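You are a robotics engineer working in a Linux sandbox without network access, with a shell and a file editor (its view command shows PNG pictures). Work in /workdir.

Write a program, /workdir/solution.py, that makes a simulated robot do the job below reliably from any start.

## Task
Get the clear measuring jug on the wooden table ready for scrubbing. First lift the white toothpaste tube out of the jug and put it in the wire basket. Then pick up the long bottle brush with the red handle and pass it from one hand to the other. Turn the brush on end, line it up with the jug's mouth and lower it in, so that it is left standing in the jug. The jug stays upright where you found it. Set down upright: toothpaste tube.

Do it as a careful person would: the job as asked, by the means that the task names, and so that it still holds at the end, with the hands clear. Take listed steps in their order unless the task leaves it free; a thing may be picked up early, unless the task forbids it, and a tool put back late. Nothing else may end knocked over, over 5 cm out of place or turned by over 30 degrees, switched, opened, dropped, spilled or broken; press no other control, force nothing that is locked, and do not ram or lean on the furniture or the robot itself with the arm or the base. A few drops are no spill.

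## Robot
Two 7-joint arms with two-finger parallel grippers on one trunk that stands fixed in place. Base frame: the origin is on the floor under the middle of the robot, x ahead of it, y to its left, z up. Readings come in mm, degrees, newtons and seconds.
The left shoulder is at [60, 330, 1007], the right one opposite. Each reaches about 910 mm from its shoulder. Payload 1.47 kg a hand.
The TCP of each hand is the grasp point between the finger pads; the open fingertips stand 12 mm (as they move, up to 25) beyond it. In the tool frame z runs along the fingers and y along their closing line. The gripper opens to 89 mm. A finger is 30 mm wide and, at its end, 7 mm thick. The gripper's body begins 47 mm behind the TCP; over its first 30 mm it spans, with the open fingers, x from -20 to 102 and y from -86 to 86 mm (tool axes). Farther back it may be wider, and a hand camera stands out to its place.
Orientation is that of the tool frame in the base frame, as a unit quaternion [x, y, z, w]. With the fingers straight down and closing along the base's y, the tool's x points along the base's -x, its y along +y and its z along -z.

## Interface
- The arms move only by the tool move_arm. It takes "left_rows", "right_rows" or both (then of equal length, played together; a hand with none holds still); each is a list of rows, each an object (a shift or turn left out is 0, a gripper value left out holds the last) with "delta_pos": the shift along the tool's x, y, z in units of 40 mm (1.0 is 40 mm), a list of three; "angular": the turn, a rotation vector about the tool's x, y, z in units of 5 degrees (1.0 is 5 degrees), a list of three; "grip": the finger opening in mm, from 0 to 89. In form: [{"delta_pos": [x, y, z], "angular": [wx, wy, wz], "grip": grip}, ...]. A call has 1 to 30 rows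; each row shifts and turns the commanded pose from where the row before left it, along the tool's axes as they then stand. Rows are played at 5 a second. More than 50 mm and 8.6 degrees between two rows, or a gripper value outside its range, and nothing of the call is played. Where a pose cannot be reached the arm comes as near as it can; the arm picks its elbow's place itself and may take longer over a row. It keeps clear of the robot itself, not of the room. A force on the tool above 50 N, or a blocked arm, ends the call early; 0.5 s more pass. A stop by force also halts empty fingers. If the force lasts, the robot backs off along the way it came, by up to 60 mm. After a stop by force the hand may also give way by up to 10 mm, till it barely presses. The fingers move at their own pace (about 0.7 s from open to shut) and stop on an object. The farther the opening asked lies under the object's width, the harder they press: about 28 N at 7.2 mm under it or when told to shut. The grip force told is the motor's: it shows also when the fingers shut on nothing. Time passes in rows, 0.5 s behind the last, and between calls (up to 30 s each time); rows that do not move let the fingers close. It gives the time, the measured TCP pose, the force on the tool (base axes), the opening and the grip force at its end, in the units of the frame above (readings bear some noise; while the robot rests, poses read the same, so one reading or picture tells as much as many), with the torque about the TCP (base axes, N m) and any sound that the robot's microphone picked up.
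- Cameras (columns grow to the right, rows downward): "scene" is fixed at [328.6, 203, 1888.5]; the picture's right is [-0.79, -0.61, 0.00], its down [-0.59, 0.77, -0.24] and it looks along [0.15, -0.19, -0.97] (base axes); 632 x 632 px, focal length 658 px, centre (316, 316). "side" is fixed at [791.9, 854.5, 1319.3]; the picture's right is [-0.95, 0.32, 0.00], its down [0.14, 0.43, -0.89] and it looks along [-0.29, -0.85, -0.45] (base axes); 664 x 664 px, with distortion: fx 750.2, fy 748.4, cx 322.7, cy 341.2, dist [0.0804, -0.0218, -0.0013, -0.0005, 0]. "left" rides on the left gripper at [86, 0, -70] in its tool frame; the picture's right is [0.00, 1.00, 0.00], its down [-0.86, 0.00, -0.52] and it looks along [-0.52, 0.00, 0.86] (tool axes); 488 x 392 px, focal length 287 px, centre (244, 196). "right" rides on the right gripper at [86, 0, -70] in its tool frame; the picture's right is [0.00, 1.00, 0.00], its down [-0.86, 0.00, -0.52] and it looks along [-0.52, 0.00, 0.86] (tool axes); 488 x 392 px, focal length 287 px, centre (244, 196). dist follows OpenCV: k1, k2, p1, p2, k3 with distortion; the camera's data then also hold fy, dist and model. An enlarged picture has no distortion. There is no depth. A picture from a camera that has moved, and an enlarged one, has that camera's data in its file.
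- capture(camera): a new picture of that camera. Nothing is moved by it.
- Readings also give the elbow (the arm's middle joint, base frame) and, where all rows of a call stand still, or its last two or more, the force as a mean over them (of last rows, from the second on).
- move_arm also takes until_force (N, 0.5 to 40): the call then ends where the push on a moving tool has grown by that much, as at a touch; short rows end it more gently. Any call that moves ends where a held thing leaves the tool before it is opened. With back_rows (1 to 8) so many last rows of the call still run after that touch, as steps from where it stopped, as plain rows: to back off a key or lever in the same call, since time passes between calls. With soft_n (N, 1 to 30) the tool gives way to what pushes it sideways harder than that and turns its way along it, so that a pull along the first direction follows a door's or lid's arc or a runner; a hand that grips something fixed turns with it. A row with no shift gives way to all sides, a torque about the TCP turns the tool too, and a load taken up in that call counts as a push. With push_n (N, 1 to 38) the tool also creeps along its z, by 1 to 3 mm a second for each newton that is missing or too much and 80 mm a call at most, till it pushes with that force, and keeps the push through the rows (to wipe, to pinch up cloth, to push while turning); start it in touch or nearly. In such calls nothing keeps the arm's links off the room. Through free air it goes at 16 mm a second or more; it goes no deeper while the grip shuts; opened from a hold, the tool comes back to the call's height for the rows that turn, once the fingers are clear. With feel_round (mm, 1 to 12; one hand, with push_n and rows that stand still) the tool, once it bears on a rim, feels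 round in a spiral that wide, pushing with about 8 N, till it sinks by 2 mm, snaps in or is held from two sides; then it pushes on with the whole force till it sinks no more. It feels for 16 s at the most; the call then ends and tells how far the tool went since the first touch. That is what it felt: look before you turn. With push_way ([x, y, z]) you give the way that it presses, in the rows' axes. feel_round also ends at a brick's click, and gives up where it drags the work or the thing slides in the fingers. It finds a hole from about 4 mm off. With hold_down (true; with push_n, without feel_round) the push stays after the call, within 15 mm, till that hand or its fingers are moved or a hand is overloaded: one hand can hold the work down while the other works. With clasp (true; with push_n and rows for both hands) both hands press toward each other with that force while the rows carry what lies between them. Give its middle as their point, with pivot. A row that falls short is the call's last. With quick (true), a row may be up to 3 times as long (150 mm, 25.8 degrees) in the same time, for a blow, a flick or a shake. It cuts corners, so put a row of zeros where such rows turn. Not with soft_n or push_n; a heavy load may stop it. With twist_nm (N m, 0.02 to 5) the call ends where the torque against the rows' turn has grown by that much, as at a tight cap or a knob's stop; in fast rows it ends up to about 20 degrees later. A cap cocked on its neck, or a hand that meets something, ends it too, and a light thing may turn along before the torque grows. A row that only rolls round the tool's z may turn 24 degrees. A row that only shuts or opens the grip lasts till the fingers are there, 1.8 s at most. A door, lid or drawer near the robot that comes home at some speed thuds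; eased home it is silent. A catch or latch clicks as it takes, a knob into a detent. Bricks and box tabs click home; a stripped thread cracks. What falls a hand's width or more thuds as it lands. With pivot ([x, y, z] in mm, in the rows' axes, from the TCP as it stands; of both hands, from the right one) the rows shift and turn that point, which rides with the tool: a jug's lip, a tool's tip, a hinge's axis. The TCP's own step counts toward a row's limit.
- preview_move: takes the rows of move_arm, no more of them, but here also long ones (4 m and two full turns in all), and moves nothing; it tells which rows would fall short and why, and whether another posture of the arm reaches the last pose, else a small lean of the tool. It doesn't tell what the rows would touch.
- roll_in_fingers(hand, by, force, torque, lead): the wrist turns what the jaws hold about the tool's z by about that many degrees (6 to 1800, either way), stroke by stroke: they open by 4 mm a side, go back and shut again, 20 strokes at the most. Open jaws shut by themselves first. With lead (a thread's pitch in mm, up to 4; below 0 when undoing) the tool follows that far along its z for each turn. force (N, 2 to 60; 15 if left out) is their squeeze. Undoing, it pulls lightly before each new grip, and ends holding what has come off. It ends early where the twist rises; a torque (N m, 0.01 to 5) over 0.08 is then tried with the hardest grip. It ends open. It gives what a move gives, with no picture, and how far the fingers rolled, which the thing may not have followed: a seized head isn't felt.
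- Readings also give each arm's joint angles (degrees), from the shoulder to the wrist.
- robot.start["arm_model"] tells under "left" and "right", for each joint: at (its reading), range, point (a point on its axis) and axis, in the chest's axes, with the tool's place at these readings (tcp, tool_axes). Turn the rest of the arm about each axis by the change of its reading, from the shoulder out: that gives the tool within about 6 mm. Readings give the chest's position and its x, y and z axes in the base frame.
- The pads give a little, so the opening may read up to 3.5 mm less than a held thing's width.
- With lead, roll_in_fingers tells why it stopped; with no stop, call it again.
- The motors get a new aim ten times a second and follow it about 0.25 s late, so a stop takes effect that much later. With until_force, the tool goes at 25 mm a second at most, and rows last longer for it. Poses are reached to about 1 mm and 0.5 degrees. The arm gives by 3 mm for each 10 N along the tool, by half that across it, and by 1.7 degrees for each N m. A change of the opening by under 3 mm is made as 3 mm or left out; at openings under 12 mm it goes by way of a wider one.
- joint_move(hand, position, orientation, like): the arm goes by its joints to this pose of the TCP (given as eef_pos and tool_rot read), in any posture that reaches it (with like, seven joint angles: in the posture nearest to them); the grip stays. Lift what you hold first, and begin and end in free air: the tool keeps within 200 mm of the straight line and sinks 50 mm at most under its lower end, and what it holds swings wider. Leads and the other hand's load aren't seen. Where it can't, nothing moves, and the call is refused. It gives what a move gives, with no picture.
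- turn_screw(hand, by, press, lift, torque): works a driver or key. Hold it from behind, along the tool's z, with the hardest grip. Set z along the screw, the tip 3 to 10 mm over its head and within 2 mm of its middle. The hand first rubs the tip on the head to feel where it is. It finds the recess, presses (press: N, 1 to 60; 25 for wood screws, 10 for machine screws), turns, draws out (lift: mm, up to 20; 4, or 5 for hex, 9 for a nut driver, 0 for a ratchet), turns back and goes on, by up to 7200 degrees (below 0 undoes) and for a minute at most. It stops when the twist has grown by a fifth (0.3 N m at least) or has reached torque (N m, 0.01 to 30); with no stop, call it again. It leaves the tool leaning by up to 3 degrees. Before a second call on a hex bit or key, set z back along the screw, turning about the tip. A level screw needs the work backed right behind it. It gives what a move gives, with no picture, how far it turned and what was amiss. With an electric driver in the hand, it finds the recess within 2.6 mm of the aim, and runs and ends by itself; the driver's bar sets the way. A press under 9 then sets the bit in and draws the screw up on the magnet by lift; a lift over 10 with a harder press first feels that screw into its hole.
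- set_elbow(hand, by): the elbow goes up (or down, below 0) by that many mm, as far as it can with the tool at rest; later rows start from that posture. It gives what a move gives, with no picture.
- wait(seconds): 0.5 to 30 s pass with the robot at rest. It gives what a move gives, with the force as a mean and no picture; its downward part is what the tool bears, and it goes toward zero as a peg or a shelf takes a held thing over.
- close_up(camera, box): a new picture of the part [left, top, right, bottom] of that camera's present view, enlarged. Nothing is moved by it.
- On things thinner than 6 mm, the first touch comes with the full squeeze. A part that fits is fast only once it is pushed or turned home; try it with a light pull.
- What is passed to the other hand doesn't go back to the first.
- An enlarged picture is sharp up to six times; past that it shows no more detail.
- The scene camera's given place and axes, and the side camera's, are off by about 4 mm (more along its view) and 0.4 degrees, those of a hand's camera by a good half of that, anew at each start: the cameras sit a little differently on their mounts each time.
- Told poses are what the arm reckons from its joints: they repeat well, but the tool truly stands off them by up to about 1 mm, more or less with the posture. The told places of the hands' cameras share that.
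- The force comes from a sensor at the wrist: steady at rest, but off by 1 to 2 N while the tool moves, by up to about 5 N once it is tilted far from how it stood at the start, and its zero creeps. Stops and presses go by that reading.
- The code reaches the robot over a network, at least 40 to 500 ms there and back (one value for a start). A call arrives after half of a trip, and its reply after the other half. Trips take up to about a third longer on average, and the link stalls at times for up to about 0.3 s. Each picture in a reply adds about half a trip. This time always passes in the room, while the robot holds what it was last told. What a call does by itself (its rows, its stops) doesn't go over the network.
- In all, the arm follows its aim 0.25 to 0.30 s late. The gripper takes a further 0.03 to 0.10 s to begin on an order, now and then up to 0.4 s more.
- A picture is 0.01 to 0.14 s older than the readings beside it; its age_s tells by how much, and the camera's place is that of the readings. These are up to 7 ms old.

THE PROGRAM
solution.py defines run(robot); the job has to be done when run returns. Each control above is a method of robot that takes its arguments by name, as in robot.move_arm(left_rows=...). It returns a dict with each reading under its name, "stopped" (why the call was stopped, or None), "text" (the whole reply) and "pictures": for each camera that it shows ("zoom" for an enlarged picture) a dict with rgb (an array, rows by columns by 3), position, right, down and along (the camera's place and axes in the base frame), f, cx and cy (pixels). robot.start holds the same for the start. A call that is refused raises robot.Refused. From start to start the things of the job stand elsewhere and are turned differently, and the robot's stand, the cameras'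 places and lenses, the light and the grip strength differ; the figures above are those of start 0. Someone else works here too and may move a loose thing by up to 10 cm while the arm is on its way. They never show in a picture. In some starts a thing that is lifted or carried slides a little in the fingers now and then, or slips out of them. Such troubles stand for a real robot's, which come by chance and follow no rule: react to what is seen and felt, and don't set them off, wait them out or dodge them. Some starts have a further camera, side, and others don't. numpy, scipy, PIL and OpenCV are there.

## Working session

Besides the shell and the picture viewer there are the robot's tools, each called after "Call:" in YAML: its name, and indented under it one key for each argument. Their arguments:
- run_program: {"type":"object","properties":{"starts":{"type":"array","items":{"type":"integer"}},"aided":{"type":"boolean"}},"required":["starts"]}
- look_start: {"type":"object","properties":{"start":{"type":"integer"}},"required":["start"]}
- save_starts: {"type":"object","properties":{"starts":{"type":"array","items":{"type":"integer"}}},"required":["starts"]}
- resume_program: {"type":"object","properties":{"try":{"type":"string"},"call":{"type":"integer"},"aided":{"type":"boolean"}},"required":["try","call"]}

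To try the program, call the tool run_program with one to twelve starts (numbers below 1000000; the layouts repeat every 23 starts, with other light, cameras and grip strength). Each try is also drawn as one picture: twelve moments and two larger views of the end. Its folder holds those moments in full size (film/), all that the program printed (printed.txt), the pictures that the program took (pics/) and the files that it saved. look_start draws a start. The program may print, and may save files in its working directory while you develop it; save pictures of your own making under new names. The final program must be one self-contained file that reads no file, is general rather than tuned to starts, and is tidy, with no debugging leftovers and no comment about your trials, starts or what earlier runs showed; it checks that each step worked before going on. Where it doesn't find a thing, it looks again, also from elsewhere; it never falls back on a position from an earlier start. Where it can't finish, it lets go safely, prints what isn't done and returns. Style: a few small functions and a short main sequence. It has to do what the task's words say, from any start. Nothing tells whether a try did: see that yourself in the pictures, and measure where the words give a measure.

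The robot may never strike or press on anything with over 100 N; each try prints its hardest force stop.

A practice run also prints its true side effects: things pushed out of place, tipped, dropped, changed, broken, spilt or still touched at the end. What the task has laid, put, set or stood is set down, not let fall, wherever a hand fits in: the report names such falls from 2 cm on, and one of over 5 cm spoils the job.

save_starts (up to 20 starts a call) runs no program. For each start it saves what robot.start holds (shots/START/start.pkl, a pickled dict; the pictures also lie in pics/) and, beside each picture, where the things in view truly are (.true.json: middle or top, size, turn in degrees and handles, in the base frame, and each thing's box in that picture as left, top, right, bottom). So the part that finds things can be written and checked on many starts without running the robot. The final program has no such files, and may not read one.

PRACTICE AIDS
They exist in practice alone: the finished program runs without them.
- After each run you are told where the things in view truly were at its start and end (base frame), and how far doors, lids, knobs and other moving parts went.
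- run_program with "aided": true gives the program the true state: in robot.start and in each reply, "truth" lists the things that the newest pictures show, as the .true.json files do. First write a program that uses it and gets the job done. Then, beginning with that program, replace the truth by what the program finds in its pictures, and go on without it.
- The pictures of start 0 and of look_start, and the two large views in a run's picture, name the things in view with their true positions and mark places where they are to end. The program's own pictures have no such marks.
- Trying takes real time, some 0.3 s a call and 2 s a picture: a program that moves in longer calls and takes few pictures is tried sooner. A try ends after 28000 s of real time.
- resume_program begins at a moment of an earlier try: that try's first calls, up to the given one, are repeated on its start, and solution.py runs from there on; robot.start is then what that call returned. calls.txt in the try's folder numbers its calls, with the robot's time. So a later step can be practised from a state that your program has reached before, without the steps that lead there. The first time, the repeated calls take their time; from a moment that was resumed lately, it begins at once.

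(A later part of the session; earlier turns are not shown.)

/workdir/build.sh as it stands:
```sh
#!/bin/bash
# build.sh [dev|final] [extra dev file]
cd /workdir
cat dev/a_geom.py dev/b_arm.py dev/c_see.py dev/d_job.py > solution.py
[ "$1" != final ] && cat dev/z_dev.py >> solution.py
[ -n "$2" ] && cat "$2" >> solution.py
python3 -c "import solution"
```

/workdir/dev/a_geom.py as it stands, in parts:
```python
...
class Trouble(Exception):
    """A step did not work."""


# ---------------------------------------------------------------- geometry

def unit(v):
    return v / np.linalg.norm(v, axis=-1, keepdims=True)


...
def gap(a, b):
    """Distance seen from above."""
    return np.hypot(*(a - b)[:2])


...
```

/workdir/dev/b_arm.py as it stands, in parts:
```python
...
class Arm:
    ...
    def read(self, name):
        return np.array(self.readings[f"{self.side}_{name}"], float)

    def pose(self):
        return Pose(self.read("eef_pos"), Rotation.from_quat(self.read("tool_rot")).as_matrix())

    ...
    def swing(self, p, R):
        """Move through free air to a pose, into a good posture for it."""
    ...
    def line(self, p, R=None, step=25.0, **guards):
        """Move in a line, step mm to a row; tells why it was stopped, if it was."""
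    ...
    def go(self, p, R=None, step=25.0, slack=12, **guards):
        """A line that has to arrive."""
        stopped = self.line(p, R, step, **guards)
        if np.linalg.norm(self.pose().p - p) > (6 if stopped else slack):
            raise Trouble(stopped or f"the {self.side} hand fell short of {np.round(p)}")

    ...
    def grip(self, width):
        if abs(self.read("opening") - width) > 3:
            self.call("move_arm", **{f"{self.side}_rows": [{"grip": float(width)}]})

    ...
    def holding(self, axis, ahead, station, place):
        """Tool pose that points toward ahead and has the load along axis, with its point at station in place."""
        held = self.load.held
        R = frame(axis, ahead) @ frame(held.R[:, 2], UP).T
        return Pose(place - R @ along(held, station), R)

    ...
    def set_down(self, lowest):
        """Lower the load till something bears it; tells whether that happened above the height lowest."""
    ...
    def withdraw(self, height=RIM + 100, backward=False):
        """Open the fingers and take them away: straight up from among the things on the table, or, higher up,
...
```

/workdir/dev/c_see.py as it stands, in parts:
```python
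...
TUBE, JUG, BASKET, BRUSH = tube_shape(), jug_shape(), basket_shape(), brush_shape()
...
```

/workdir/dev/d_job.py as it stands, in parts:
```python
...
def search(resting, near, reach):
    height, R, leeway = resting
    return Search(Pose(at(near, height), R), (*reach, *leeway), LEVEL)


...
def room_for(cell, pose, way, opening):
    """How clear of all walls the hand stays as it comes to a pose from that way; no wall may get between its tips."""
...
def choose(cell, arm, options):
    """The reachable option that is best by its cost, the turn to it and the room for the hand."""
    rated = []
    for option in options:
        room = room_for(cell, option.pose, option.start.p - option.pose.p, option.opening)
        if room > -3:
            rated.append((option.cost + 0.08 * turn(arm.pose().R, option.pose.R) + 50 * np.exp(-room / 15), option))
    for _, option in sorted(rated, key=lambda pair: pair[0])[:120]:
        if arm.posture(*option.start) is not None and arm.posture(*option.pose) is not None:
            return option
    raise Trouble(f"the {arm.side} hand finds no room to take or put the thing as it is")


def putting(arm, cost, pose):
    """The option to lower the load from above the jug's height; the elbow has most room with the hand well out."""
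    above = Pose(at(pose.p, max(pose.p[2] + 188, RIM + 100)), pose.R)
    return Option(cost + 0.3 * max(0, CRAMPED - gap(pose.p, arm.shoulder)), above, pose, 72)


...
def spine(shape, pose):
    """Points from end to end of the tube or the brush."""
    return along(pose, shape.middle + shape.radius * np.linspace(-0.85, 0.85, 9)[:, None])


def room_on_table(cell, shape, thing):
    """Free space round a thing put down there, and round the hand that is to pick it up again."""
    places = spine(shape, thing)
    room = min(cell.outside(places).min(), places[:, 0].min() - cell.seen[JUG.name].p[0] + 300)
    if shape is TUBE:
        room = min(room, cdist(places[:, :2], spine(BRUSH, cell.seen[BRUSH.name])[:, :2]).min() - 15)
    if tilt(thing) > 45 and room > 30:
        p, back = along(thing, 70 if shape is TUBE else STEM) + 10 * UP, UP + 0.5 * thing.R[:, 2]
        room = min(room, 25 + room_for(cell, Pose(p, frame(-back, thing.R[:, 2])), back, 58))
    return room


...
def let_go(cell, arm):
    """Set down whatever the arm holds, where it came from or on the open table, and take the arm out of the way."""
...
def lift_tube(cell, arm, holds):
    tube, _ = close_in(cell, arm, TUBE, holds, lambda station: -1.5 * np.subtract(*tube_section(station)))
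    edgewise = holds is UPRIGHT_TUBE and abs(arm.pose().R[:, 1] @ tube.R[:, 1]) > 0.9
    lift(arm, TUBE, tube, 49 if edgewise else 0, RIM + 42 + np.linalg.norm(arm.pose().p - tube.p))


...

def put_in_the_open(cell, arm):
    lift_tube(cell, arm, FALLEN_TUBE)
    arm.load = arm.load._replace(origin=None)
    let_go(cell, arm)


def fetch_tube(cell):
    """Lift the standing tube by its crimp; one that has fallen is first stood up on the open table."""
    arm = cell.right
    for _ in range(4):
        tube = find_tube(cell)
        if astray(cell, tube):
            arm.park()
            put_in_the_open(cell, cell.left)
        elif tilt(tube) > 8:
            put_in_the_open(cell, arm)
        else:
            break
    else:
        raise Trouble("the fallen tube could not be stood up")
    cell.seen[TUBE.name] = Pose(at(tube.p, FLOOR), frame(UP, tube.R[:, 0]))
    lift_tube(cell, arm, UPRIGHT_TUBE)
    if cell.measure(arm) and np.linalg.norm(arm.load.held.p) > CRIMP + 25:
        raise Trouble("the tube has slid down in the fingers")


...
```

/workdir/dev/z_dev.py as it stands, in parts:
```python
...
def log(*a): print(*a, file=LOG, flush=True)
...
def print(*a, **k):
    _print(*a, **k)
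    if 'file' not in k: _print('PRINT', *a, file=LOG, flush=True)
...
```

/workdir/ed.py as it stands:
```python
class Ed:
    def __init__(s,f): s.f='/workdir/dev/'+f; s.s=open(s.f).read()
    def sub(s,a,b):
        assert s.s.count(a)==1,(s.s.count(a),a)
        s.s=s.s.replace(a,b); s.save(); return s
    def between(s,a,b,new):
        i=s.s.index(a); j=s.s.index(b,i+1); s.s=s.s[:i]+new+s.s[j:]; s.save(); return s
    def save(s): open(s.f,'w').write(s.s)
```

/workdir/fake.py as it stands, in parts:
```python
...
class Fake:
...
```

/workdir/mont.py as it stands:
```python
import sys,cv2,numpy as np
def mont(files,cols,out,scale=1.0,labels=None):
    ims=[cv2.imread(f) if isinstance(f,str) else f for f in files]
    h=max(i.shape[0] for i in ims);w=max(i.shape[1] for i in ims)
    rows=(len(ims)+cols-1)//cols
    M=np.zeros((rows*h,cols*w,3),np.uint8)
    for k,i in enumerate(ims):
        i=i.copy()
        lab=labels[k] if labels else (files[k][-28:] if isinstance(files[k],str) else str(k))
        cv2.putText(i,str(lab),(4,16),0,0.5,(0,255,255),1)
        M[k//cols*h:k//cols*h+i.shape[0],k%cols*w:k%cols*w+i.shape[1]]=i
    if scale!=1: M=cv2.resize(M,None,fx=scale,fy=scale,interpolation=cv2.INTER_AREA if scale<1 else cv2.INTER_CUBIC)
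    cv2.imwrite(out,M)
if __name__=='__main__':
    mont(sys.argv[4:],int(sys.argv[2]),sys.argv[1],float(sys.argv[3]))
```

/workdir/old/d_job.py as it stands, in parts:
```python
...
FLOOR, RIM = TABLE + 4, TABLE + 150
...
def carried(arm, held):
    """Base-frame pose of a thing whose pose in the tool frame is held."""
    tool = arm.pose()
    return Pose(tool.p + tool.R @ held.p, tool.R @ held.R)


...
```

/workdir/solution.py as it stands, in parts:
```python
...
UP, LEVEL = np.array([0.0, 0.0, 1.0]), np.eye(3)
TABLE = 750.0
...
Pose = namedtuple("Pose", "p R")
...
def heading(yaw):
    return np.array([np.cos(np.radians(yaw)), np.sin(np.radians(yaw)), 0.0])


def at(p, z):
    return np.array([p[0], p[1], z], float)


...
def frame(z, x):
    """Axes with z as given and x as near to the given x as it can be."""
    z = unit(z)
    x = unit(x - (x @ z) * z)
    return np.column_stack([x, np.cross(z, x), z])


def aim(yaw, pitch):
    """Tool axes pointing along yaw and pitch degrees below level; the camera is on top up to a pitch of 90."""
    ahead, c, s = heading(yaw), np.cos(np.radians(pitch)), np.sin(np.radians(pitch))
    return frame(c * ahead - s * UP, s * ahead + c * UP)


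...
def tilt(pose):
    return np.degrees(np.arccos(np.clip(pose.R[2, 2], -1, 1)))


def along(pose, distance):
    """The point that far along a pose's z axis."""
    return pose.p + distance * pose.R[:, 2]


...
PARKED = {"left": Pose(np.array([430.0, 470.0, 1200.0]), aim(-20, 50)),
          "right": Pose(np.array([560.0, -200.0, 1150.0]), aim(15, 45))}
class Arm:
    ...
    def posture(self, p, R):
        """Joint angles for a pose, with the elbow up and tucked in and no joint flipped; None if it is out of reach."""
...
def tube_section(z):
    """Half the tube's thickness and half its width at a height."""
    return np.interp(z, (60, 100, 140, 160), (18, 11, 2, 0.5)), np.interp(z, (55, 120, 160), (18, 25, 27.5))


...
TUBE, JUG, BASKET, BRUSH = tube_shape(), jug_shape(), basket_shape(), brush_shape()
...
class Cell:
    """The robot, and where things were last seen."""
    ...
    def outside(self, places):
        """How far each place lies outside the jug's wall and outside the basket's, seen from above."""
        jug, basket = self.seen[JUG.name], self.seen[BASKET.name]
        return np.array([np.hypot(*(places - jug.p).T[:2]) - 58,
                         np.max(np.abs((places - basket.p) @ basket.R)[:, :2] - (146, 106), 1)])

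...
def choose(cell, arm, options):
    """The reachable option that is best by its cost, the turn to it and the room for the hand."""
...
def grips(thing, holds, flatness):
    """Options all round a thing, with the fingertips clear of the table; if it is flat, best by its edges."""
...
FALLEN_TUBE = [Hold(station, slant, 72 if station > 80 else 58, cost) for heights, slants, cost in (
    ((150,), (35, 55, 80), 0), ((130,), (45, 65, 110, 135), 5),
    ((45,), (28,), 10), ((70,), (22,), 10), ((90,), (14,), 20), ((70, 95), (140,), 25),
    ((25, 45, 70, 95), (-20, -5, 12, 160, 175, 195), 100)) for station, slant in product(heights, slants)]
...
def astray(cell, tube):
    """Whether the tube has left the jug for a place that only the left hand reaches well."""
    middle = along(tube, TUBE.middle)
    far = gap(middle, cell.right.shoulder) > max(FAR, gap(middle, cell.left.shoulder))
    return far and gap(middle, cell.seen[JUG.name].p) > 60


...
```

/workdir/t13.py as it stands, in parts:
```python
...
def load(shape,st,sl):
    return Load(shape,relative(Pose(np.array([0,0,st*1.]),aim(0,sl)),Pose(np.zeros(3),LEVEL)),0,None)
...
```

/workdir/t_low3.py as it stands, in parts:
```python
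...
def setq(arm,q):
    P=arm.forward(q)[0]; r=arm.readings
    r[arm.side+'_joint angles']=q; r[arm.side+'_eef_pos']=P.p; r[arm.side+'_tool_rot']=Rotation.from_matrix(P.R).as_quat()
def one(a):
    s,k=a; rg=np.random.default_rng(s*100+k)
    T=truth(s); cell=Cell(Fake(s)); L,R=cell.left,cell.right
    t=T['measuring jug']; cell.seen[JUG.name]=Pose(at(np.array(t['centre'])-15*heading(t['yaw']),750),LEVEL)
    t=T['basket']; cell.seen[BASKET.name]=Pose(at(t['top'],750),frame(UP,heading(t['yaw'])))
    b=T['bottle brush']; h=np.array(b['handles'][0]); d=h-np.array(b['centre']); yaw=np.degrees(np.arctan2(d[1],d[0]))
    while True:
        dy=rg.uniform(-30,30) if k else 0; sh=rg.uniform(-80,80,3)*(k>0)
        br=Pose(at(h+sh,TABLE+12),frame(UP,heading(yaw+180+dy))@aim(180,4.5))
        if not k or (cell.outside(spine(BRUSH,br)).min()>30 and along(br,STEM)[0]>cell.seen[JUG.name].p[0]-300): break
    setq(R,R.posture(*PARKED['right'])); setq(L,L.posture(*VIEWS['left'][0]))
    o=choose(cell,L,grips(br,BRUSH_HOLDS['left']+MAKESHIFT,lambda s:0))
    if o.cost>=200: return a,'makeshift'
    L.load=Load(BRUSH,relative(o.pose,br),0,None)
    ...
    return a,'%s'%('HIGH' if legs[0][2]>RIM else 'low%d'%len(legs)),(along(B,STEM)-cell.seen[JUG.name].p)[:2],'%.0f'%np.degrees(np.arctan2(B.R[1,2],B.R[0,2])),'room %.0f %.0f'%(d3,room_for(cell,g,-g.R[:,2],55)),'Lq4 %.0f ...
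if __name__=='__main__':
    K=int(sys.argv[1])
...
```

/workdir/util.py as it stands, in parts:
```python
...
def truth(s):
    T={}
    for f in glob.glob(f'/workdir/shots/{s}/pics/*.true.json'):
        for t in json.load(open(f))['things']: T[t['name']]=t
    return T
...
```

View /workdir/v/m1.png

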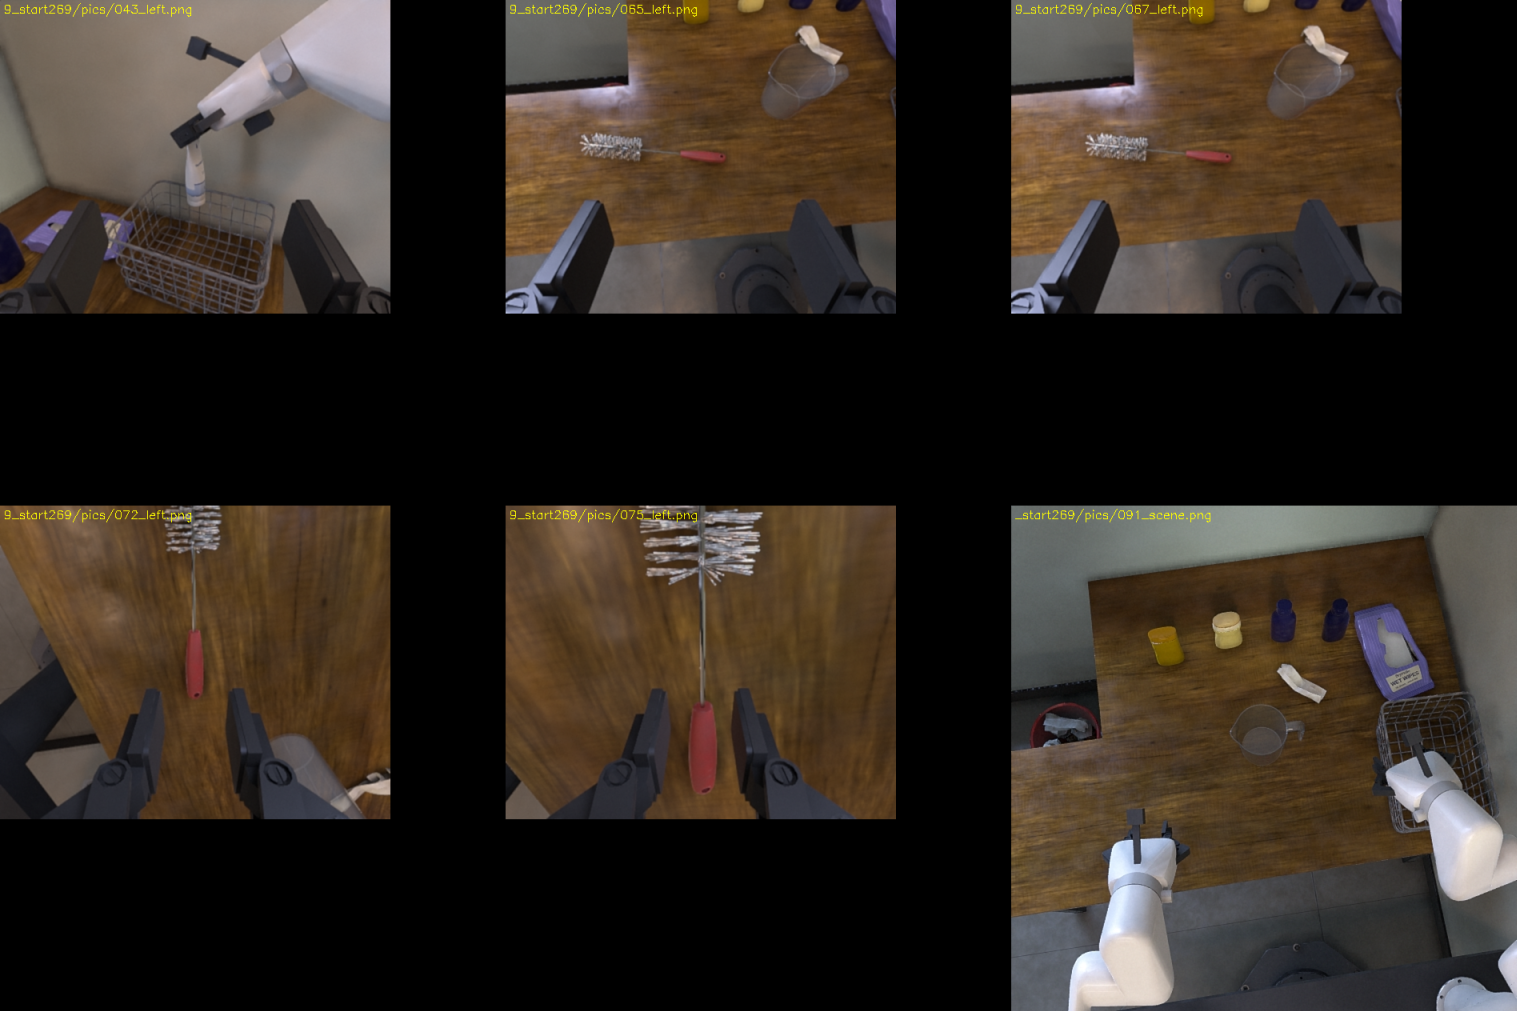

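```bash
cd /workdir && cat fake.py util.py | head -80; nproc; cat > t_room.py <<'E'
import sys,time,collections
import solution as S
from solution import *
from fake import Fake
from util import truth
from t_low3 import setq
from multiprocessing import Pool
np.set_printoptions(precision=0,suppress=True,linewidth=200)
def setup(s):
    T=truth(s); cell=Cell(Fake(s)); L,R=cell.left,cell.right
    t=T['measuring jug']; cell.seen[JUG.name]=Pose(at(np.array(t['centre'])-15*heading(t['yaw']),750),LEVEL)
    t=T['basket']; cell.seen[BASKET.name]=Pose(at(t['top'],750),frame(UP,heading(t['yaw'])))
    b=T['bottle brush']; h=np.array(b['handles'][0]); cell.seen[BRUSH.name]=Pose(h,frame(h-np.array(b['centre']),UP))
    setq(R,R.posture(*PARKED['right'])); setq(L,L.posture(*PARKED['left']))
    return cell
def sample(cell,kind,rg):
    jug,bas=cell.seen[JUG.name],cell.seen[BASKET.name]
    while True:
        yaw=rg.uniform(0,360)
        if kind=='jug':
            lean=rg.uniform(20,30); R=frame(UP,heading(yaw))@Rotation.from_euler('y',lean,degrees=True).as_matrix()@frame(UP,heading(rg.normal(0,25)))
            top=48; p=jug.p+heading(yaw)*(top-158*np.sin(np.radians(lean)))+UP*(4+17*np.sin(np.radians(lean)))
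            return Pose(p,R)
        mid=bas.p+bas.R@(rg.uniform(-140,140),rg.uniform(-100,100),0) if kind=='in' else bas.p+rg.uniform(0.2,1.1)*(jug.p-bas.p)+rg.normal(0,70,3)*(1,1,0)
        R=frame(UP,heading(yaw))@aim(0,6.5); t=Pose(at(mid-82*R[:,2],TABLE+(26 if kind=='in' else 22)),R)
        st=np.linspace(0,165,8); thick,wide=tube_section(st)
        pts=np.vstack([along(t,st[:,None])+sg*wide[:,None]*R[:,1] for sg in (1,-1)])
        o=cell.outside(pts)
        if o[0].min()>-6 and (o[1].max()<-9 if kind=='in' else o[1].min()>-8) and pts[:,0].min()>jug.p[0]-300: return t
def one(a):
    s,k,kind=a; rg=np.random.default_rng(s*1000+k); cell=setup(s); t=sample(cell,kind,rg)
    arm=cell.left if astray(cell,t) else cell.right
    d=np.abs(cell.outside(along(t,np.array([[10],[82],[155]])))).min(0)
    try: o=choose(cell,arm,grips(t,FALLEN_TUBE,lambda station: -1.5*np.subtract(*tube_section(station)))); return a,True,d,t
    except Trouble: return a,False,d,t
if __name__=='__main__':
    K=int(sys.argv[1])
    with Pool(2) as p: res=p.map(one,[(s,k,kind) for k in range(K) for s in range(23) for kind in ('in','out','jug')])
    print(collections.Counter((r[0][2],r[1]) for r in res))
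    for r in res:
        if not r[1]: print(r[0],r[2],along(r[3],82),'%.0f'%tilt(r[3]),100*r[3].R[:,2])
    import pickle; pickle.dump([(r[0],tuple(r[3])) for r in res if not r[1]],open('noroom.pkl','wb'))
E
time timeout 560 python3 t_room.py 3
```

```text
import pickle,numpy as np
class Fake:
    class Refused(Exception): pass
    def __init__(s,n=0): s.start=pickle.load(open(f'/workdir/shots/{n}/start.pkl','rb'))
import numpy as np,cv2,json,pickle,glob
from mont import mont
def loadpic(path):
    c=json.load(open(path.replace('.png','.json')))
    c={k:(np.array(v) if isinstance(v,list) else v) for k,v in c.items()}
    c['rgb']=cv2.imread(path)[:,:,::-1].copy();return c
def start(s): return pickle.load(open(f'/workdir/shots/{s}/start.pkl','rb'))
def truth(s):
    T={}
    for f in glob.glob(f'/workdir/shots/{s}/pics/*.true.json'):
        for t in json.load(open(f))['things']: T[t['name']]=t
    return T
def project(cam,P):
    d=np.asarray(P,float)-cam['position'];z=d@cam['along']
    x=d@cam['right']/z;y=d@cam['down']/z
    if 'dist' in cam:
        k1,k2,p1,p2,k3=cam['dist'];r=x*x+y*y;s=1+r*(k1+r*(k2+r*k3))
        x,y=x*s+2*p1*x*y+p2*(r+2*x*x),y*s+p1*(r+2*y*y)+2*p2*x*y
    return np.stack([cam['cx']+cam['f']*x,cam['cy']+cam.get('fy',cam['f'])*y],-1)
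def ray(cam,u,v):
    d=cam['along']+cam['right']*(u-cam['cx'])/cam['f']+cam['down']*(v-cam['cy'])/cam.get('fy',cam['f']);return d/np.linalg.norm(d)
def onz(cam,u,v,z):
    d=ray(cam,u,v);return cam['position']+d*(z-cam['position'][2])/d[2]
def ortho(cam,z,x0,x1,y0,y1,res):
    X,Y=np.meshgrid(np.arange(x1,x0,-res),np.arange(y1,y0,-res),indexing='ij')
    u=project(cam,np.stack([X,Y,0*X+z],-1)).astype(np.float32)-0.5
    return cv2.remap(cam['rgb'],u[...,0],u[...,1],cv2.INTER_LINEAR)
2
Counter({('in', True): 64, ('out', True): 56, ('jug', True): 49, ('jug', False): 20, ('out', False): 13, ('in', False): 5})
(3, 0, 'out') [11. 68. 97.] [732. -62. 763.] 96 [ 72.  68. -11.]
(5, 0, 'jug') [47. 40. 11.] [797. 102. 836.] 24 [38. 14. 92.]
(7, 0, 'out') [71. 58. 85.] [837.  86. 763.] 96 [-28. -95. -11.]
(8, 0, 'out') [52. 59. 33.] [ 662. -133.  763.] 96 [  3.  99. -11.]
(9, 0, 'jug') [52. 38. 11.] [781.  91. 837.] 21 [ 2. 36. 93.]
(13, 0, 'in') [27. 43. 41.] [590. -76. 767.] 96 [ 74. -66. -11.]
(15, 0, 'jug') [45. 41. 11.] [731.  75. 836.] 24 [ 2. 41. 91.]
(17, 0, 'out') [183. 142.  75.] [ 909. -173.  763.] 96 [-67.  73. -11.]
(18, 0, 'jug') [49. 39. 11.] [748. 126. 836.] 23 [38.  6. 92.]
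(3, 1, 'jug') [36. 46. 11.] [740. 127. 834.] 28 [ 41. -23.  88.]
(4, 1, 'jug') [42. 43. 11.] [794.  99. 835.] 26 [40. 18. 90.]
(5, 1, 'jug') [37. 45. 11.] [781. 109. 834.] 28 [ 5. 46. 89.]
(8, 1, 'out') [34. 44. 54.] [541. -73. 763.] 96 [ 97.  21. -11.]
(11, 1, 'in') [53. 46. 39.] [ 573. -497.  767.] 96 [ 87. -48. -11.]
(13, 1, 'out') [ 52. 103. 167.] [891. 197. 763.] 96 [ 77.  62. -11.]
(13, 1, 'jug') [34. 47. 11.] [738. 192. 834.] 29 [38. 31. 87.]
(14, 1, 'jug') [36. 46. 11.] [738.  84. 834.] 28 [ 30. -36.  88.]
(15, 1, 'out') [87. 59. 71.] [830.  -2. 763.] 96 [-62. -78. -11.]
(17, 1, 'out') [ 27.  35. 107.] [ 812. -253.  763.] 96 [ 99.   2. -11.]
(19, 1, 'jug') [45. 41. 11.] [743. 122. 836.] 24 [ 33. -24.  91.]
(20, 1, 'in') [39. 39. 40.] [ 575. -242.  767.] 96 [ 96.  25. -11.]
(20, 1, 'jug') [37. 46. 11.] [791.  31. 834.] 28 [43. 20. 88.]
(0, 2, 'jug') [48. 40. 11.] [729. 149. 836.] 23 [-3. 39. 92.]
(2, 2, 'out') [  2.  52. 113.] [ 721. -122.  763.] 96 [ 91. -40. -11.]
(3, 2, 'jug') [43. 42. 11.] [739. 145. 835.] 25 [25. 34. 90.]
(5, 2, 'out') [60. 22. 38.] [773.  16. 763.] 96 [-95.  30. -11.]
(7, 2, 'out') [33. 31. 20.] [747. -20. 763.] 96 [ -7.  99. -11.]
(9, 2, 'jug') [48. 40. 11.] [796.  63. 836.] 23 [ 35. -18.  92.]
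(10, 2, 'in') [31. 41. 38.] [ 520. -122.  767.] 96 [ 97. -23. -11.]
(12, 2, 'jug') [46. 41. 11.] [747.  94. 836.] 24 [40.  2. 91.]
(14, 2, 'out') [12. 60. 93.] [808. -50. 763.] 96 [ 62.  77. -11.]
(14, 2, 'jug') [43. 42. 11.] [740. 105. 835.] 25 [27. 33. 91.]
(15, 2, 'in') [34. 39. 43.] [ 552. -295.  767.] 96 [-99.   8. -11.]
(17, 2, 'jug') [51. 38. 11.] [792. -29. 836.] 22 [ 23. -29.  93.]
(19, 2, 'jug') [50. 39. 11.] [749. 131. 836.] 22 [38. -1. 93.]
(20, 2, 'out') [43. 47. 91.] [681.  60. 763.] 96 [ -7.  99. -11.]
(21, 2, 'jug') [46. 41. 11.] [786. 113. 836.] 24 [14. 38. 91.]
(22, 2, 'jug') [43. 42. 11.] [794.  36. 835.] 25 [ 38. -19.  91.]
real	1m13.682s
user	2m20.813s
sys	0m0.283s
```

```bash
cd /workdir && python3 - <<'E'
import glob,re
for d in sorted(glob.glob('runs/0[2-4]*')):
    try: L=open(d+'/log.txt').read().split('\n')
    except: continue
    jug=[re.search(r' p \[([^\]]*)\]',x).group(1) for x in L if x.startswith('SPOT') and ' jug ' in x and ' ok ' in x][:1]
    for i,l in enumerate(L):
        if l.startswith('PRINT move_tube: the toothpaste tube slipped'):
            m=[x for x in L[:i] if re.match(r'(move|join|wait) R',x)][-1]
            nx=[x for x in L[i:] if x.startswith('SPOT') and 'tube' in x and ' ok ' in x][:1]
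            print(d[5:],'jug',jug,re.sub(r' y-?\d+ p.*','',m),'->',[re.sub(r'.* ok p','',x)[:36] for x in nx])
E
grep -l "no room" runs/*/printed.txt
```

```text
021_start4 jug [] move R t47 [ 574 -214  948] -> [' [ 561 -247  777] tilt 96 (true 97) ']
023_start12 jug ['733  97 750'] move R t45 [727  91 985] -> [' [735  91 754] tilt 0 (true 0) err [']
023_start14 jug [] move R t48 [ 674 -260 1025] -> [' [ 690 -239  780] tilt 96 (true 97) ']
024_start15 jug ['733  59 750'] move R t83 [ 578 -217 1041] -> [' [ 583 -220  754] tilt 0 (true 0) er']
024_start16 jug ['733  29 750'] wait R t229 [ 522 -372 1038] -> [' [ 559 -437  769] tilt 94 (true 96) ']
025_start16 jug ['733  29 750'] move R t116 [ 578 -100  858] -> [' [ 607 -167  749] tilt 87 (true 97) ']
025_start16 jug ['733  29 750'] move R t218 [578 -92 870] -> [' [ 606 -149  754] tilt 88 (true 97) ']
025_start16 jug ['733  29 750'] move R t346 [ 613 -348 1080] -> []
025_start19 jug ['728 128 750'] move R t35 [731 133 981] -> [' [730 134 754] tilt 0 (true 0) err [']
025_start21 jug ['776  97 750'] move R t36 [780  99 989] -> [' [781 101 754] tilt 0 (true 0) err [']
025_start21 jug ['776  97 750'] move R t78 [781 102 980] -> [' [783 106 754] tilt 0 (true 0) err [']
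027_start15 jug ['733  59 750'] move R t37 [ 730   60 1009] -> [' [733  67 754] tilt 0 (true 0) err [']
027_start21 jug ['776  97 750'] join R t44 [ 601 -201 1105] -> [' [ 623 -175  780] tilt 96 (true 97) ']
027_start21 jug ['776  97 750'] move R t86 [ 581 -191  867] -> [' [ 616 -160  780] tilt 96 (true 97) ']
027_start21 jug ['776  97 750'] move R t279 [ 600  143 1013] -> [' [599 148 754] tilt 0 (true 0) err [']
027_start21 jug ['776  97 750'] move R t322 [599 144 980] -> [' [605 149 754] tilt 0 (true 0) err [']
031_start123 jug ['730  -3 750'] move R t63 [ 550 -260  983] -> [' [ 598 -257  777] tilt 96 (true 97) ']
031_start123 jug ['730  -3 750'] move R t111 [ 528 -256  905] -> [' [ 584 -253  772] tilt 96 (true 97) ']
031_start123 jug ['730  -3 750'] move R t159 [ 513 -242  870] -> [' [ 580 -250  780] tilt 96 (true 97) ']
031_start129 jug ['726 101 750'] join R t46 [ 637 -261 1106] -> [' [ 621 -213  780] tilt 96 (true 97) ']
031_start129 jug ['726 101 750'] move R t88 [ 621 -249  868] -> [' [ 623 -213  780] tilt 96 (true 97) ']
031_start129 jug ['726 101 750'] move R t234 [517 -33 980] -> [' [520 -26 754] tilt 0 (true 0) err [']
031_start129 jug ['726 101 750'] move R t279 [520 -32 971] -> [' [520 -26 754] tilt 0 (true 0) err [']
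032_start109 jug ['777 -14 750'] move R t51 [ 658 -398  983] -> [' [ 699 -378  772] tilt 96 (true 97) ']
032_start109 jug ['777 -14 750'] move R t95 [ 670 -384  943] -> [' [ 679 -372  772] tilt 96 (true 97) ']
032_start112 jug ['781  25 750'] join R t41 [ 634 -290 1103] -> [' [ 605 -267  772] tilt 96 (true 97) ']
032_start4 jug ['779  91 750'] join R t38 [ 608 -288 1099] -> [' [ 618 -281  754] tilt 0 (true 0) er']
032_start4 jug ['779  91 750'] move R t84 [ 598 -292 1068] -> [' [ 647 -278  772] tilt 96 (true 97) ']
033_start109 jug ['777 -14 750'] move R t38 [781  -7 986] -> [' [786  -3 754] tilt 0 (true 0) err [']
033_start112 jug ['781  24 750'] move R t59 [ 583 -310  947] -> [' [ 623 -282  772] tilt 96 (true 97) ']
033_start112 jug ['781  24 750'] move R t98 [ 566 -320  886] -> [' [ 616 -288  769] tilt 90 (true 97) ']
033_start112 jug ['781  24 750'] move R t224 [570  27 876] -> [' [599  79 772] tilt 96 (true 97) err']
033_start112 jug ['781  24 750'] move R t301 [572  16 884] -> [' [608  62 772] tilt 96 (true 97) err']
033_start112 jug ['781  24 750'] move R t341 [580   4 870] -> [' [610  58 772] tilt 96 (true 97) err']
034_start111 jug ['733 130 750'] move R t48 [ 569 -246 1017] -> [' [ 579 -205  772] tilt 96 (true 97) ']
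034_start141 jug ['728 135 750'] move R t58 [ 612 -208  975] -> [' [ 614 -208  754] tilt 0 (true 0) er']
034_start141 jug ['728 135 750'] move R t102 [ 614 -211  981] -> [' [ 623 -210  754] tilt 0 (true 0) er']
034_start141 jug ['728 135 750'] move R t148 [ 622 -212 1071] -> [' [ 625 -209  754] tilt 0 (true 0) er']
038_start12 jug ['733  97 750'] join R t55 [ 580 -355 1097] -> [' [ 619 -391  772] tilt 96 (true 97) ']
038_start12 jug ['733  97 750'] move R t106 [ 589 -381  876] -> [' [ 618 -388  772] tilt 96 (true 97) ']
038_start123 jug ['730  -3 750'] move R t66 [ 564 -276  971] -> [' [ 592 -282  772] tilt 96 (true 97) ']
038_start123 jug ['730  -3 750'] move R t114 [ 528 -281  867] -> [' [ 580 -286  772] tilt 96 (true 97) ']
038_start123 jug ['730  -3 750'] move R t212 [ 538 -306  875] -> [' [ 549 -329  772] tilt 96 (true 96) ']
038_start123 jug ['730  -3 750'] move R t379 [631 172 994] -> [' [628 176 754] tilt 0 (true 0) err [']
038_start123 jug ['730  -3 750'] move R t428 [629 176 990] -> [' [633 183 754] tilt 0 (true 0) err [']
038_start204 jug ['780  24 750'] move R t64 [ 588 -311  992] -> [' [ 521 -309  772] tilt 96 (true 96) ']
038_start204 jug ['780  24 750'] move R t377 [603 -11 974] -> [' [571   6 772] tilt 96 (true 96) err']
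038_start204 jug ['780  24 750'] move R t470 [609  61 870] -> [' [598  35 772] tilt 96 (true 96) err']
038_start204 jug ['780  24 750'] move R t670 [ 562  128 1004] -> [' [658 104 772] tilt 96 (true 96) err']
038_start204 jug ['780  24 750'] move R t769 [604  -5 994] -> [' [601  -4 754] tilt 0 (true 0) err [']
045_start11 jug ['730  11 750'] join R t30 [ 559 -201 1150] -> [' [678 376 754] tilt 0 (true 0) err [']
046_start1 jug ['679  -7 750'] join R t64 [ 560 -200 1150] -> [' [ 541 -128  754] tilt 0 (true 0) er']
046_start16 jug ['732  30 750'] move R t123 [ 471 -135  921] -> [' [ 523 -119  772] tilt 96 (true 97) ']
046_start16 jug ['732  30 750'] move R t214 [568 -42 976] -> [' [573 -38 754] tilt 0 (true 0) err [']
046_start16 jug ['732  30 750'] join R t260 [ 660 -202 1134] -> [' [ 711 -157  772] tilt 96 (true 96) ']
046_start16 jug ['732  30 750'] move R t406 [ 570   -7 1032] -> [' [572  -1 754] tilt 0 (true 0) err [']
046_start16 jug ['732  30 750'] move R t606 [509  26 958] -> [' [502  79 772] tilt 96 (true 96) err']
046_start16 jug ['732  30 750'] move R t696 [538  52 981] -> [' [542  56 754] tilt 0 (true 0) err [']
046_start16 jug ['732  30 750'] join R t742 [ 611 -120 1095] -> [' [563 -59 772] tilt 96 (true 97) err']
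046_start16 jug ['732  30 750'] move R t842 [568 -12 986] -> [' [569  -7 754] tilt 0 (true 0) err [']
046_start2 jug ['728 118 750'] join R t130 [ 561 -201 1150] -> [' [680 411 754] tilt 0 (true 0) err [']
046_start2 jug ['728 118 750'] join R t183 [ 560 -199 1151] -> [' [686 416 754] tilt 0 (true 0) err [']
046_start2 jug ['728 118 750'] join R t234 [ 560 -199 1151] -> [' [724 441 772] tilt 96 (true 96) err']
046_start2 jug ['728 118 750'] move R t452 [567 141 884] -> [' [590 193 772] tilt 96 (true 96) err']
046_start2 jug ['728 118 750'] move R t546 [604 168 976] -> [' [603 171 754] tilt 0 (true 0) err [']
047_start1 jug ['679  -7 750'] move R t36 [682  -2 990] -> [' [680   0 754] tilt 0 (true 0) err [']
047_start1 jug ['679  -7 750'] move R t74 [ 683    3 1005] -> [' [683  10 754] tilt 0 (true 0) err [']
047_start1 jug ['679  -7 750'] move R t113 [680   5 986] -> [' [686  18 754] tilt 0 (true 0) err [']
047_start1 jug ['679  -7 750'] move R t188 [684  13 994] -> [' [682  26 754] tilt 0 (true 0) err [']
047_start1 jug ['679  -7 750'] move R t231 [683  26 977] -> [' [683  26 754] tilt 0 (true 0) err [']
047_start1 jug ['679  -7 750'] join R t330 [ 652 -288 1084] -> [' [ 651 -262  754] tilt 0 (true 0) er']
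047_start12 jug ['733  97 750'] move R t89 [715 -66 855] -> [' [699 -78 772] tilt 96 (true 96) err']
047_start12 jug ['733  97 750'] join R t263 [ 578 -335 1085] -> [' [ 613 -350  742] tilt 65 (true 87) ']
047_start12 jug ['733  97 750'] move R t374 [ 610 -369  975] -> [' [ 640 -334  772] tilt 96 (true 96) ']
047_start4 jug ['779  91 750'] move R t35 [780  92 989] -> [' [786  94 754] tilt 0 (true 0) err [']
runs/024_start16/printed.txt
runs/024_start18/printed.txt
runs/024_start20/printed.txt
runs/025_start16/printed.txt
runs/025_start21/printed.txt
runs/029_start110/printed.txt
runs/029_start111/printed.txt
runs/030_start117/printed.txt
runs/039_start212/printed.txt
runs/042_start238/printed.txt
runs/045_start11/printed.txt
runs/049_start266/printed.txt
```

```bash
cd /workdir && mkdir -p old/src048 && cp dev/a_geom.py dev/b_arm.py dev/c_see.py dev/d_job.py old/src048/ && python3 - <<'E'
from ed import Ed
Ed('a_geom.py').sub('''    """A step did not work."""
''','''    """A step did not work."""


class NoRoom(Trouble):
    """No pose for the hand is both clear and in reach."""
''')
e=Ed('d_job.py')
e.sub('raise Trouble(f"the {arm.side} hand finds no room','raise NoRoom(f"the {arm.side} hand finds no room')
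e.between('def put_in_the_open','def fetch_tube','''def way_out(cell, arm, tube):
    """The shift that gives a lying tube most room on its own side of the walls, and brings a far one nearer."""
    def merit(shift):
        places = spine(TUBE, tube) + shift
        room = min((side * cell.outside(places)).min(), from_edge(cell, places) + 30, 90)
        return room - 0.5 * max(gap(places[4], arm.shoulder), 650) - 0.1 * np.linalg.norm(shift)

    side = np.sign(cell.outside(along(tube, TUBE.middle)[None]))
    return max((length * heading(yaw) for length, yaw in product((40, 60, 80), range(0, 360, 15))), key=merit)


def presses(cell, arm, place, shift):
    """Options for laying the lowest edge of the shut fingertips on a place, with room to shift from there."""
    for yaw, pitch, roll in product(range(0, 360, 30), (40, 60, 75), range(0, 360, 45)):
        R = aim(yaw, pitch) @ frame(UP, heading(roll))
        p = place - R @ (np.clip(-5 * R[2], -1, 1) * (15, 7, 24))
        if room_for(cell, Pose(p + shift, R), UP, 0) > 0:
            yield putting(arm, -0.3 * pitch, Pose(p, R))._replace(opening=0)


def draw_out(cell, arm, tube):
    """Press lightly on the flat of a lying tube and draw it to where the hand fits round it."""
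    shift = way_out(cell, arm, tube)
    _, above, press, _ = choose(cell, arm, presses(cell, arm, along(tube, 90) + 13 * UP, shift))
    arm.swing(*above)
    arm.grip(0)
    arm.go(press.p + 25 * UP, step=15)
    if arm.line(press.p - 12 * UP, step=4, until_force=2):
        arm.line(arm.pose().p + shift, step=6, push_n=6, push_way=(-press.R[2]).tolist())
    arm.line(at(arm.pose().p, above.p[2]), step=15)


def put_in_the_open(cell, arm, tube):
    try:
        lift_tube(cell, arm, FALLEN_TUBE)
    except NoRoom:
        if tilt(tube) < 70:
            raise
        return draw_out(cell, arm, tube)
    arm.load = arm.load._replace(origin=None)
    let_go(cell, arm)


''')
e.sub('put_in_the_open(cell, cell.left)','put_in_the_open(cell, cell.left, tube)')
e.sub('''            put_in_the_open(cell, arm)
''','''            put_in_the_open(cell, arm, tube)
''')
e.sub('''def room_on_table(''','''def from_edge(cell, places):
    """How far places keep from the table's front edge, which is judged by the jug."""
    return places[:, 0].min() - cell.seen[JUG.name].p[0] + 300


def room_on_table(''')
e.sub('places[:, 0].min() - cell.seen[JUG.name].p[0] + 300)','from_edge(cell, places))')
E
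./build.sh final; cat > t_room2.py <<'E'
from t_room import *
import pickle
def two(r):
    a,t=r; t=Pose(*t); cell=setup(a[0]); out=[]
    for i in range(4):
        arm=cell.left if astray(cell,t) else cell.right
        try: o=choose(cell,arm,grips(t,FALLEN_TUBE,lambda station: -1.5*np.subtract(*tube_section(station)))); out.append('GRIP %.0f'%o.cost); break
        except Trouble: pass
        sh=way_out(cell,arm,t); t0=time.time()
        try: o=choose(cell,arm,presses(cell,arm,along(t,90)+13*UP,sh))
        except Trouble: out.append('STUCK %s'%sh); break
        out.append('%s shift %s z %s room %.0f %.1fs'%(arm.side[0],sh[:2],100*o.pose.R[:,2],room_for(cell,o.pose,UP,0),time.time()-t0)); t=Pose(t.p+sh,t.R)
    return a,along(Pose(*r[1]),82),out
if __name__=='__main__':
    R=[r for r in pickle.load(open('noroom.pkl','rb')) if r[0][2]!='jug']
    with Pool(2) as p:
        for r in p.map(two,R): print(*r)
E
time python3 t_room2.py
```

```text
(3, 0, 'out') [732. -62. 763.] ['r shift [80.  0.] z [  0.  50. -87.] room 12 6.8s', 'GRIP 107']
(7, 0, 'out') [837.  86. 763.] ['STUCK [39. 10.  0.]']
(8, 0, 'out') [ 662. -133.  763.] ['r shift [ 21. -77.] z [-25.  43. -87.] room 20 0.6s', 'GRIP 101']
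(13, 0, 'in') [590. -76. 767.] ['r shift [-20. -35.] z [ 43.  25. -87.] room 16 0.2s', 'GRIP 112']
(17, 0, 'out') [ 909. -173.  763.] ['STUCK [-30. -52.   0.]']
(8, 1, 'out') [541. -73. 763.] ['r shift [-10.  39.] z [ 25. -43. -87.] room 29 0.3s', 'GRIP 108']
(11, 1, 'in') [ 573. -497.  767.] ['r shift [-10.  39.] z [-25. -43. -87.] room 18 0.2s', 'GRIP 108']
(13, 1, 'out') [891. 197. 763.] ['STUCK [-21. -77.   0.]']
(15, 1, 'out') [830.  -2. 763.] ['STUCK [ 21. -77.   0.]']
(17, 1, 'out') [ 812. -253.  763.] ['r shift [-40.  69.] z [ 66. -38. -64.] room 6 3.7s', 'GRIP 101']
(20, 1, 'in') [ 575. -242.  767.] ['r shift [ -0. -40.] z [-43.  25. -87.] room 14 0.2s', 'GRIP 112']
(2, 2, 'out') [ 721. -122.  763.] ['r shift [-21.  77.] z [ 25. -43. -87.] room -0 5.3s', 'GRIP 107']
(5, 2, 'out') [773.  16. 763.] ['l shift [-57. -57.] z [ 77.   0. -64.] room 6 0.8s', 'GRIP 24']
(7, 2, 'out') [747. -20. 763.] ['STUCK [ 40. -69.   0.]']
(10, 2, 'in') [ 520. -122.  767.] ['r shift [-10. -39.] z [ 25.  43. -87.] room 12 0.3s', 'GRIP 112']
(14, 2, 'out') [808. -50. 763.] ['r shift [-77.  21.] z [ 50.   0. -87.] room 10 2.3s', 'GRIP 107']
(15, 2, 'in') [ 552. -295.  767.] ['r shift [10. 39.] z [ 25. -43. -87.] room 15 0.3s', 'GRIP 114']
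(20, 2, 'out') [681.  60. 763.] ['r shift [-69. -40.] z [ 50.   0. -87.] room 30 0.4s', 'GRIP 101']
real	0m37.109s
user	1m7.824s
sys	0m0.079s
```

```bash
cd /workdir && python3 - <<'E'
from ed import Ed
e=Ed('d_job.py')
e.between('def from_edge','def room_on_table','''def in_strip(cell, places):
    """How far places keep inside the clear strip of the table, from its front edge to just behind the jug."""
    behind = places[:, 0] - cell.seen[JUG.name].p[0]
    return min(behind.min() + 300, 130 - behind.max())


''')
e.sub('cell.outside(places).min(), from_edge(cell, places))','cell.outside(places).min(), in_strip(cell, places))')
e.sub('from_edge(cell, places) + 30, 90','in_strip(cell, places) + 30, 90')
E
./build.sh final; time python3 t_room2.py
cat > dev/x8.py <<'E'

import os
_set, _open = set_tube_in_basket, put_in_the_open
DONE = []
def set_tube_in_basket(cell):
    if DONE: return _set(cell)
    DONE.append(1)
    arm = cell.right; rng = np.random.default_rng(int.from_bytes(os.urandom(4), 'little'))
    bas = cell.seen[BASKET.name]; inside = rng.random() < 0.5; opts = []
    for _ in range(4000):
        k, sg, d = rng.integers(2), rng.choice([-1, 1]), rng.choice([-1, 1])
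        off = (136, 96)[k] + (-rng.uniform(33, 42) if inside else rng.uniform(40, 50))
        n, t = sg * bas.R[:, k], d * bas.R[:, 1 - k]
        if inside and k == 0: continue
        foot = at(bas.p + off * n - t * rng.uniform(65, 90), FLOOR + 12)
        axis = unit(UP + 0.45 * t)
        if in_strip(cell, np.array([foot, foot + 165 * t])) < 20 or cell.outside(np.array([foot, foot + 80 * t, foot + 165 * t]))[0].min() < 25: continue
        for way in (t, -t):
            pose = arm.holding(axis, way + 0.3 * rng.normal() * n, 0, foot)
            if len(opts) < 300: opts.append(putting(arm, rng.uniform(0, 20), pose))
    o = choose(cell, arm, opts)
    arm.swing(*o.start); arm.go(o.pose.p + 20 * UP); arm.set_down(o.pose.p[2] - 15)
    cell.seen[TUBE.name] = arm.carried(); arm.withdraw()
    print('TOPPLED', 'inside' if inside else 'outside', o.pose.p.round())
    raise Trouble('test topple')
def put_in_the_open(cell, arm, tube):
    log('WALLS', cell.outside(along(tube, np.array([[10], [82], [155]]))).round().tolist())
    if len(DONE) == 1 and tilt(tube) > 70:
        DONE.append(2)
        try: choose(cell, arm, grips(tube, FALLEN_TUBE, lambda station: -1.5 * np.subtract(*tube_section(station)))); print('grip exists')
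        except NoRoom: print('no grip')
        print('DRAW', way_out(cell, arm, tube).round()); return draw_out(cell, arm, tube)
    return _open(cell, arm, tube)
def move_brush(cell): pass
E
./build.sh dev dev/x8.py
```

```text
(3, 0, 'out') [732. -62. 763.] ['r shift [ 42. -42.] z [  0.  50. -87.] room 12 6.8s', 'GRIP 107']
(7, 0, 'out') [837.  86. 763.] ['STUCK [-20. -35.   0.]']
(8, 0, 'out') [ 662. -133.  763.] ['r shift [ 21. -77.] z [-25.  43. -87.] room 20 0.6s', 'GRIP 101']
(13, 0, 'in') [590. -76. 767.] ['r shift [-20. -35.] z [ 43.  25. -87.] room 16 0.2s', 'GRIP 112']
(17, 0, 'out') [ 909. -173.  763.] ['r shift [-77. -21.] z [ 77.   0. -64.] room 45 4.7s', 'GRIP 28']
(8, 1, 'out') [541. -73. 763.] ['r shift [-10.  39.] z [ 25. -43. -87.] room 29 0.3s', 'GRIP 108']
(11, 1, 'in') [ 573. -497.  767.] ['r shift [-10.  39.] z [-25. -43. -87.] room 18 0.2s', 'GRIP 108']
(13, 1, 'out') [891. 197. 763.] ['STUCK [-77. -21.   0.]']
(15, 1, 'out') [830.  -2. 763.] ['STUCK [-30. -52.   0.]']
(17, 1, 'out') [ 812. -253.  763.] ['r shift [-57.  57.] z [ 66. -38. -64.] room 6 3.5s', 'GRIP 110']
(20, 1, 'in') [ 575. -242.  767.] ['r shift [ -0. -40.] z [-43.  25. -87.] room 14 0.2s', 'GRIP 112']
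(2, 2, 'out') [ 721. -122.  763.] ['r shift [-21.  77.] z [ 25. -43. -87.] room -0 5.5s', 'GRIP 107']
(5, 2, 'out') [773.  16. 763.] ['l shift [-57. -57.] z [ 77.   0. -64.] room 6 0.8s', 'GRIP 24']
(7, 2, 'out') [747. -20. 763.] ['STUCK [ 40. -69.   0.]']
(10, 2, 'in') [ 520. -122.  767.] ['r shift [-10. -39.] z [ 25.  43. -87.] room 12 0.3s', 'GRIP 112']
(14, 2, 'out') [808. -50. 763.] ['r shift [-77.  21.] z [ 50.   0. -87.] room 10 2.2s', 'GRIP 107']
(15, 2, 'in') [ 552. -295.  767.] ['r shift [10. 39.] z [ 25. -43. -87.] room 15 0.2s', 'GRIP 114']
(20, 2, 'out') [681.  60. 763.] ['r shift [-69. -40.] z [ 50.   0. -87.] room 30 0.4s', 'GRIP 101']
real	0m35.427s
user	1m5.266s
sys	0m0.064s
```

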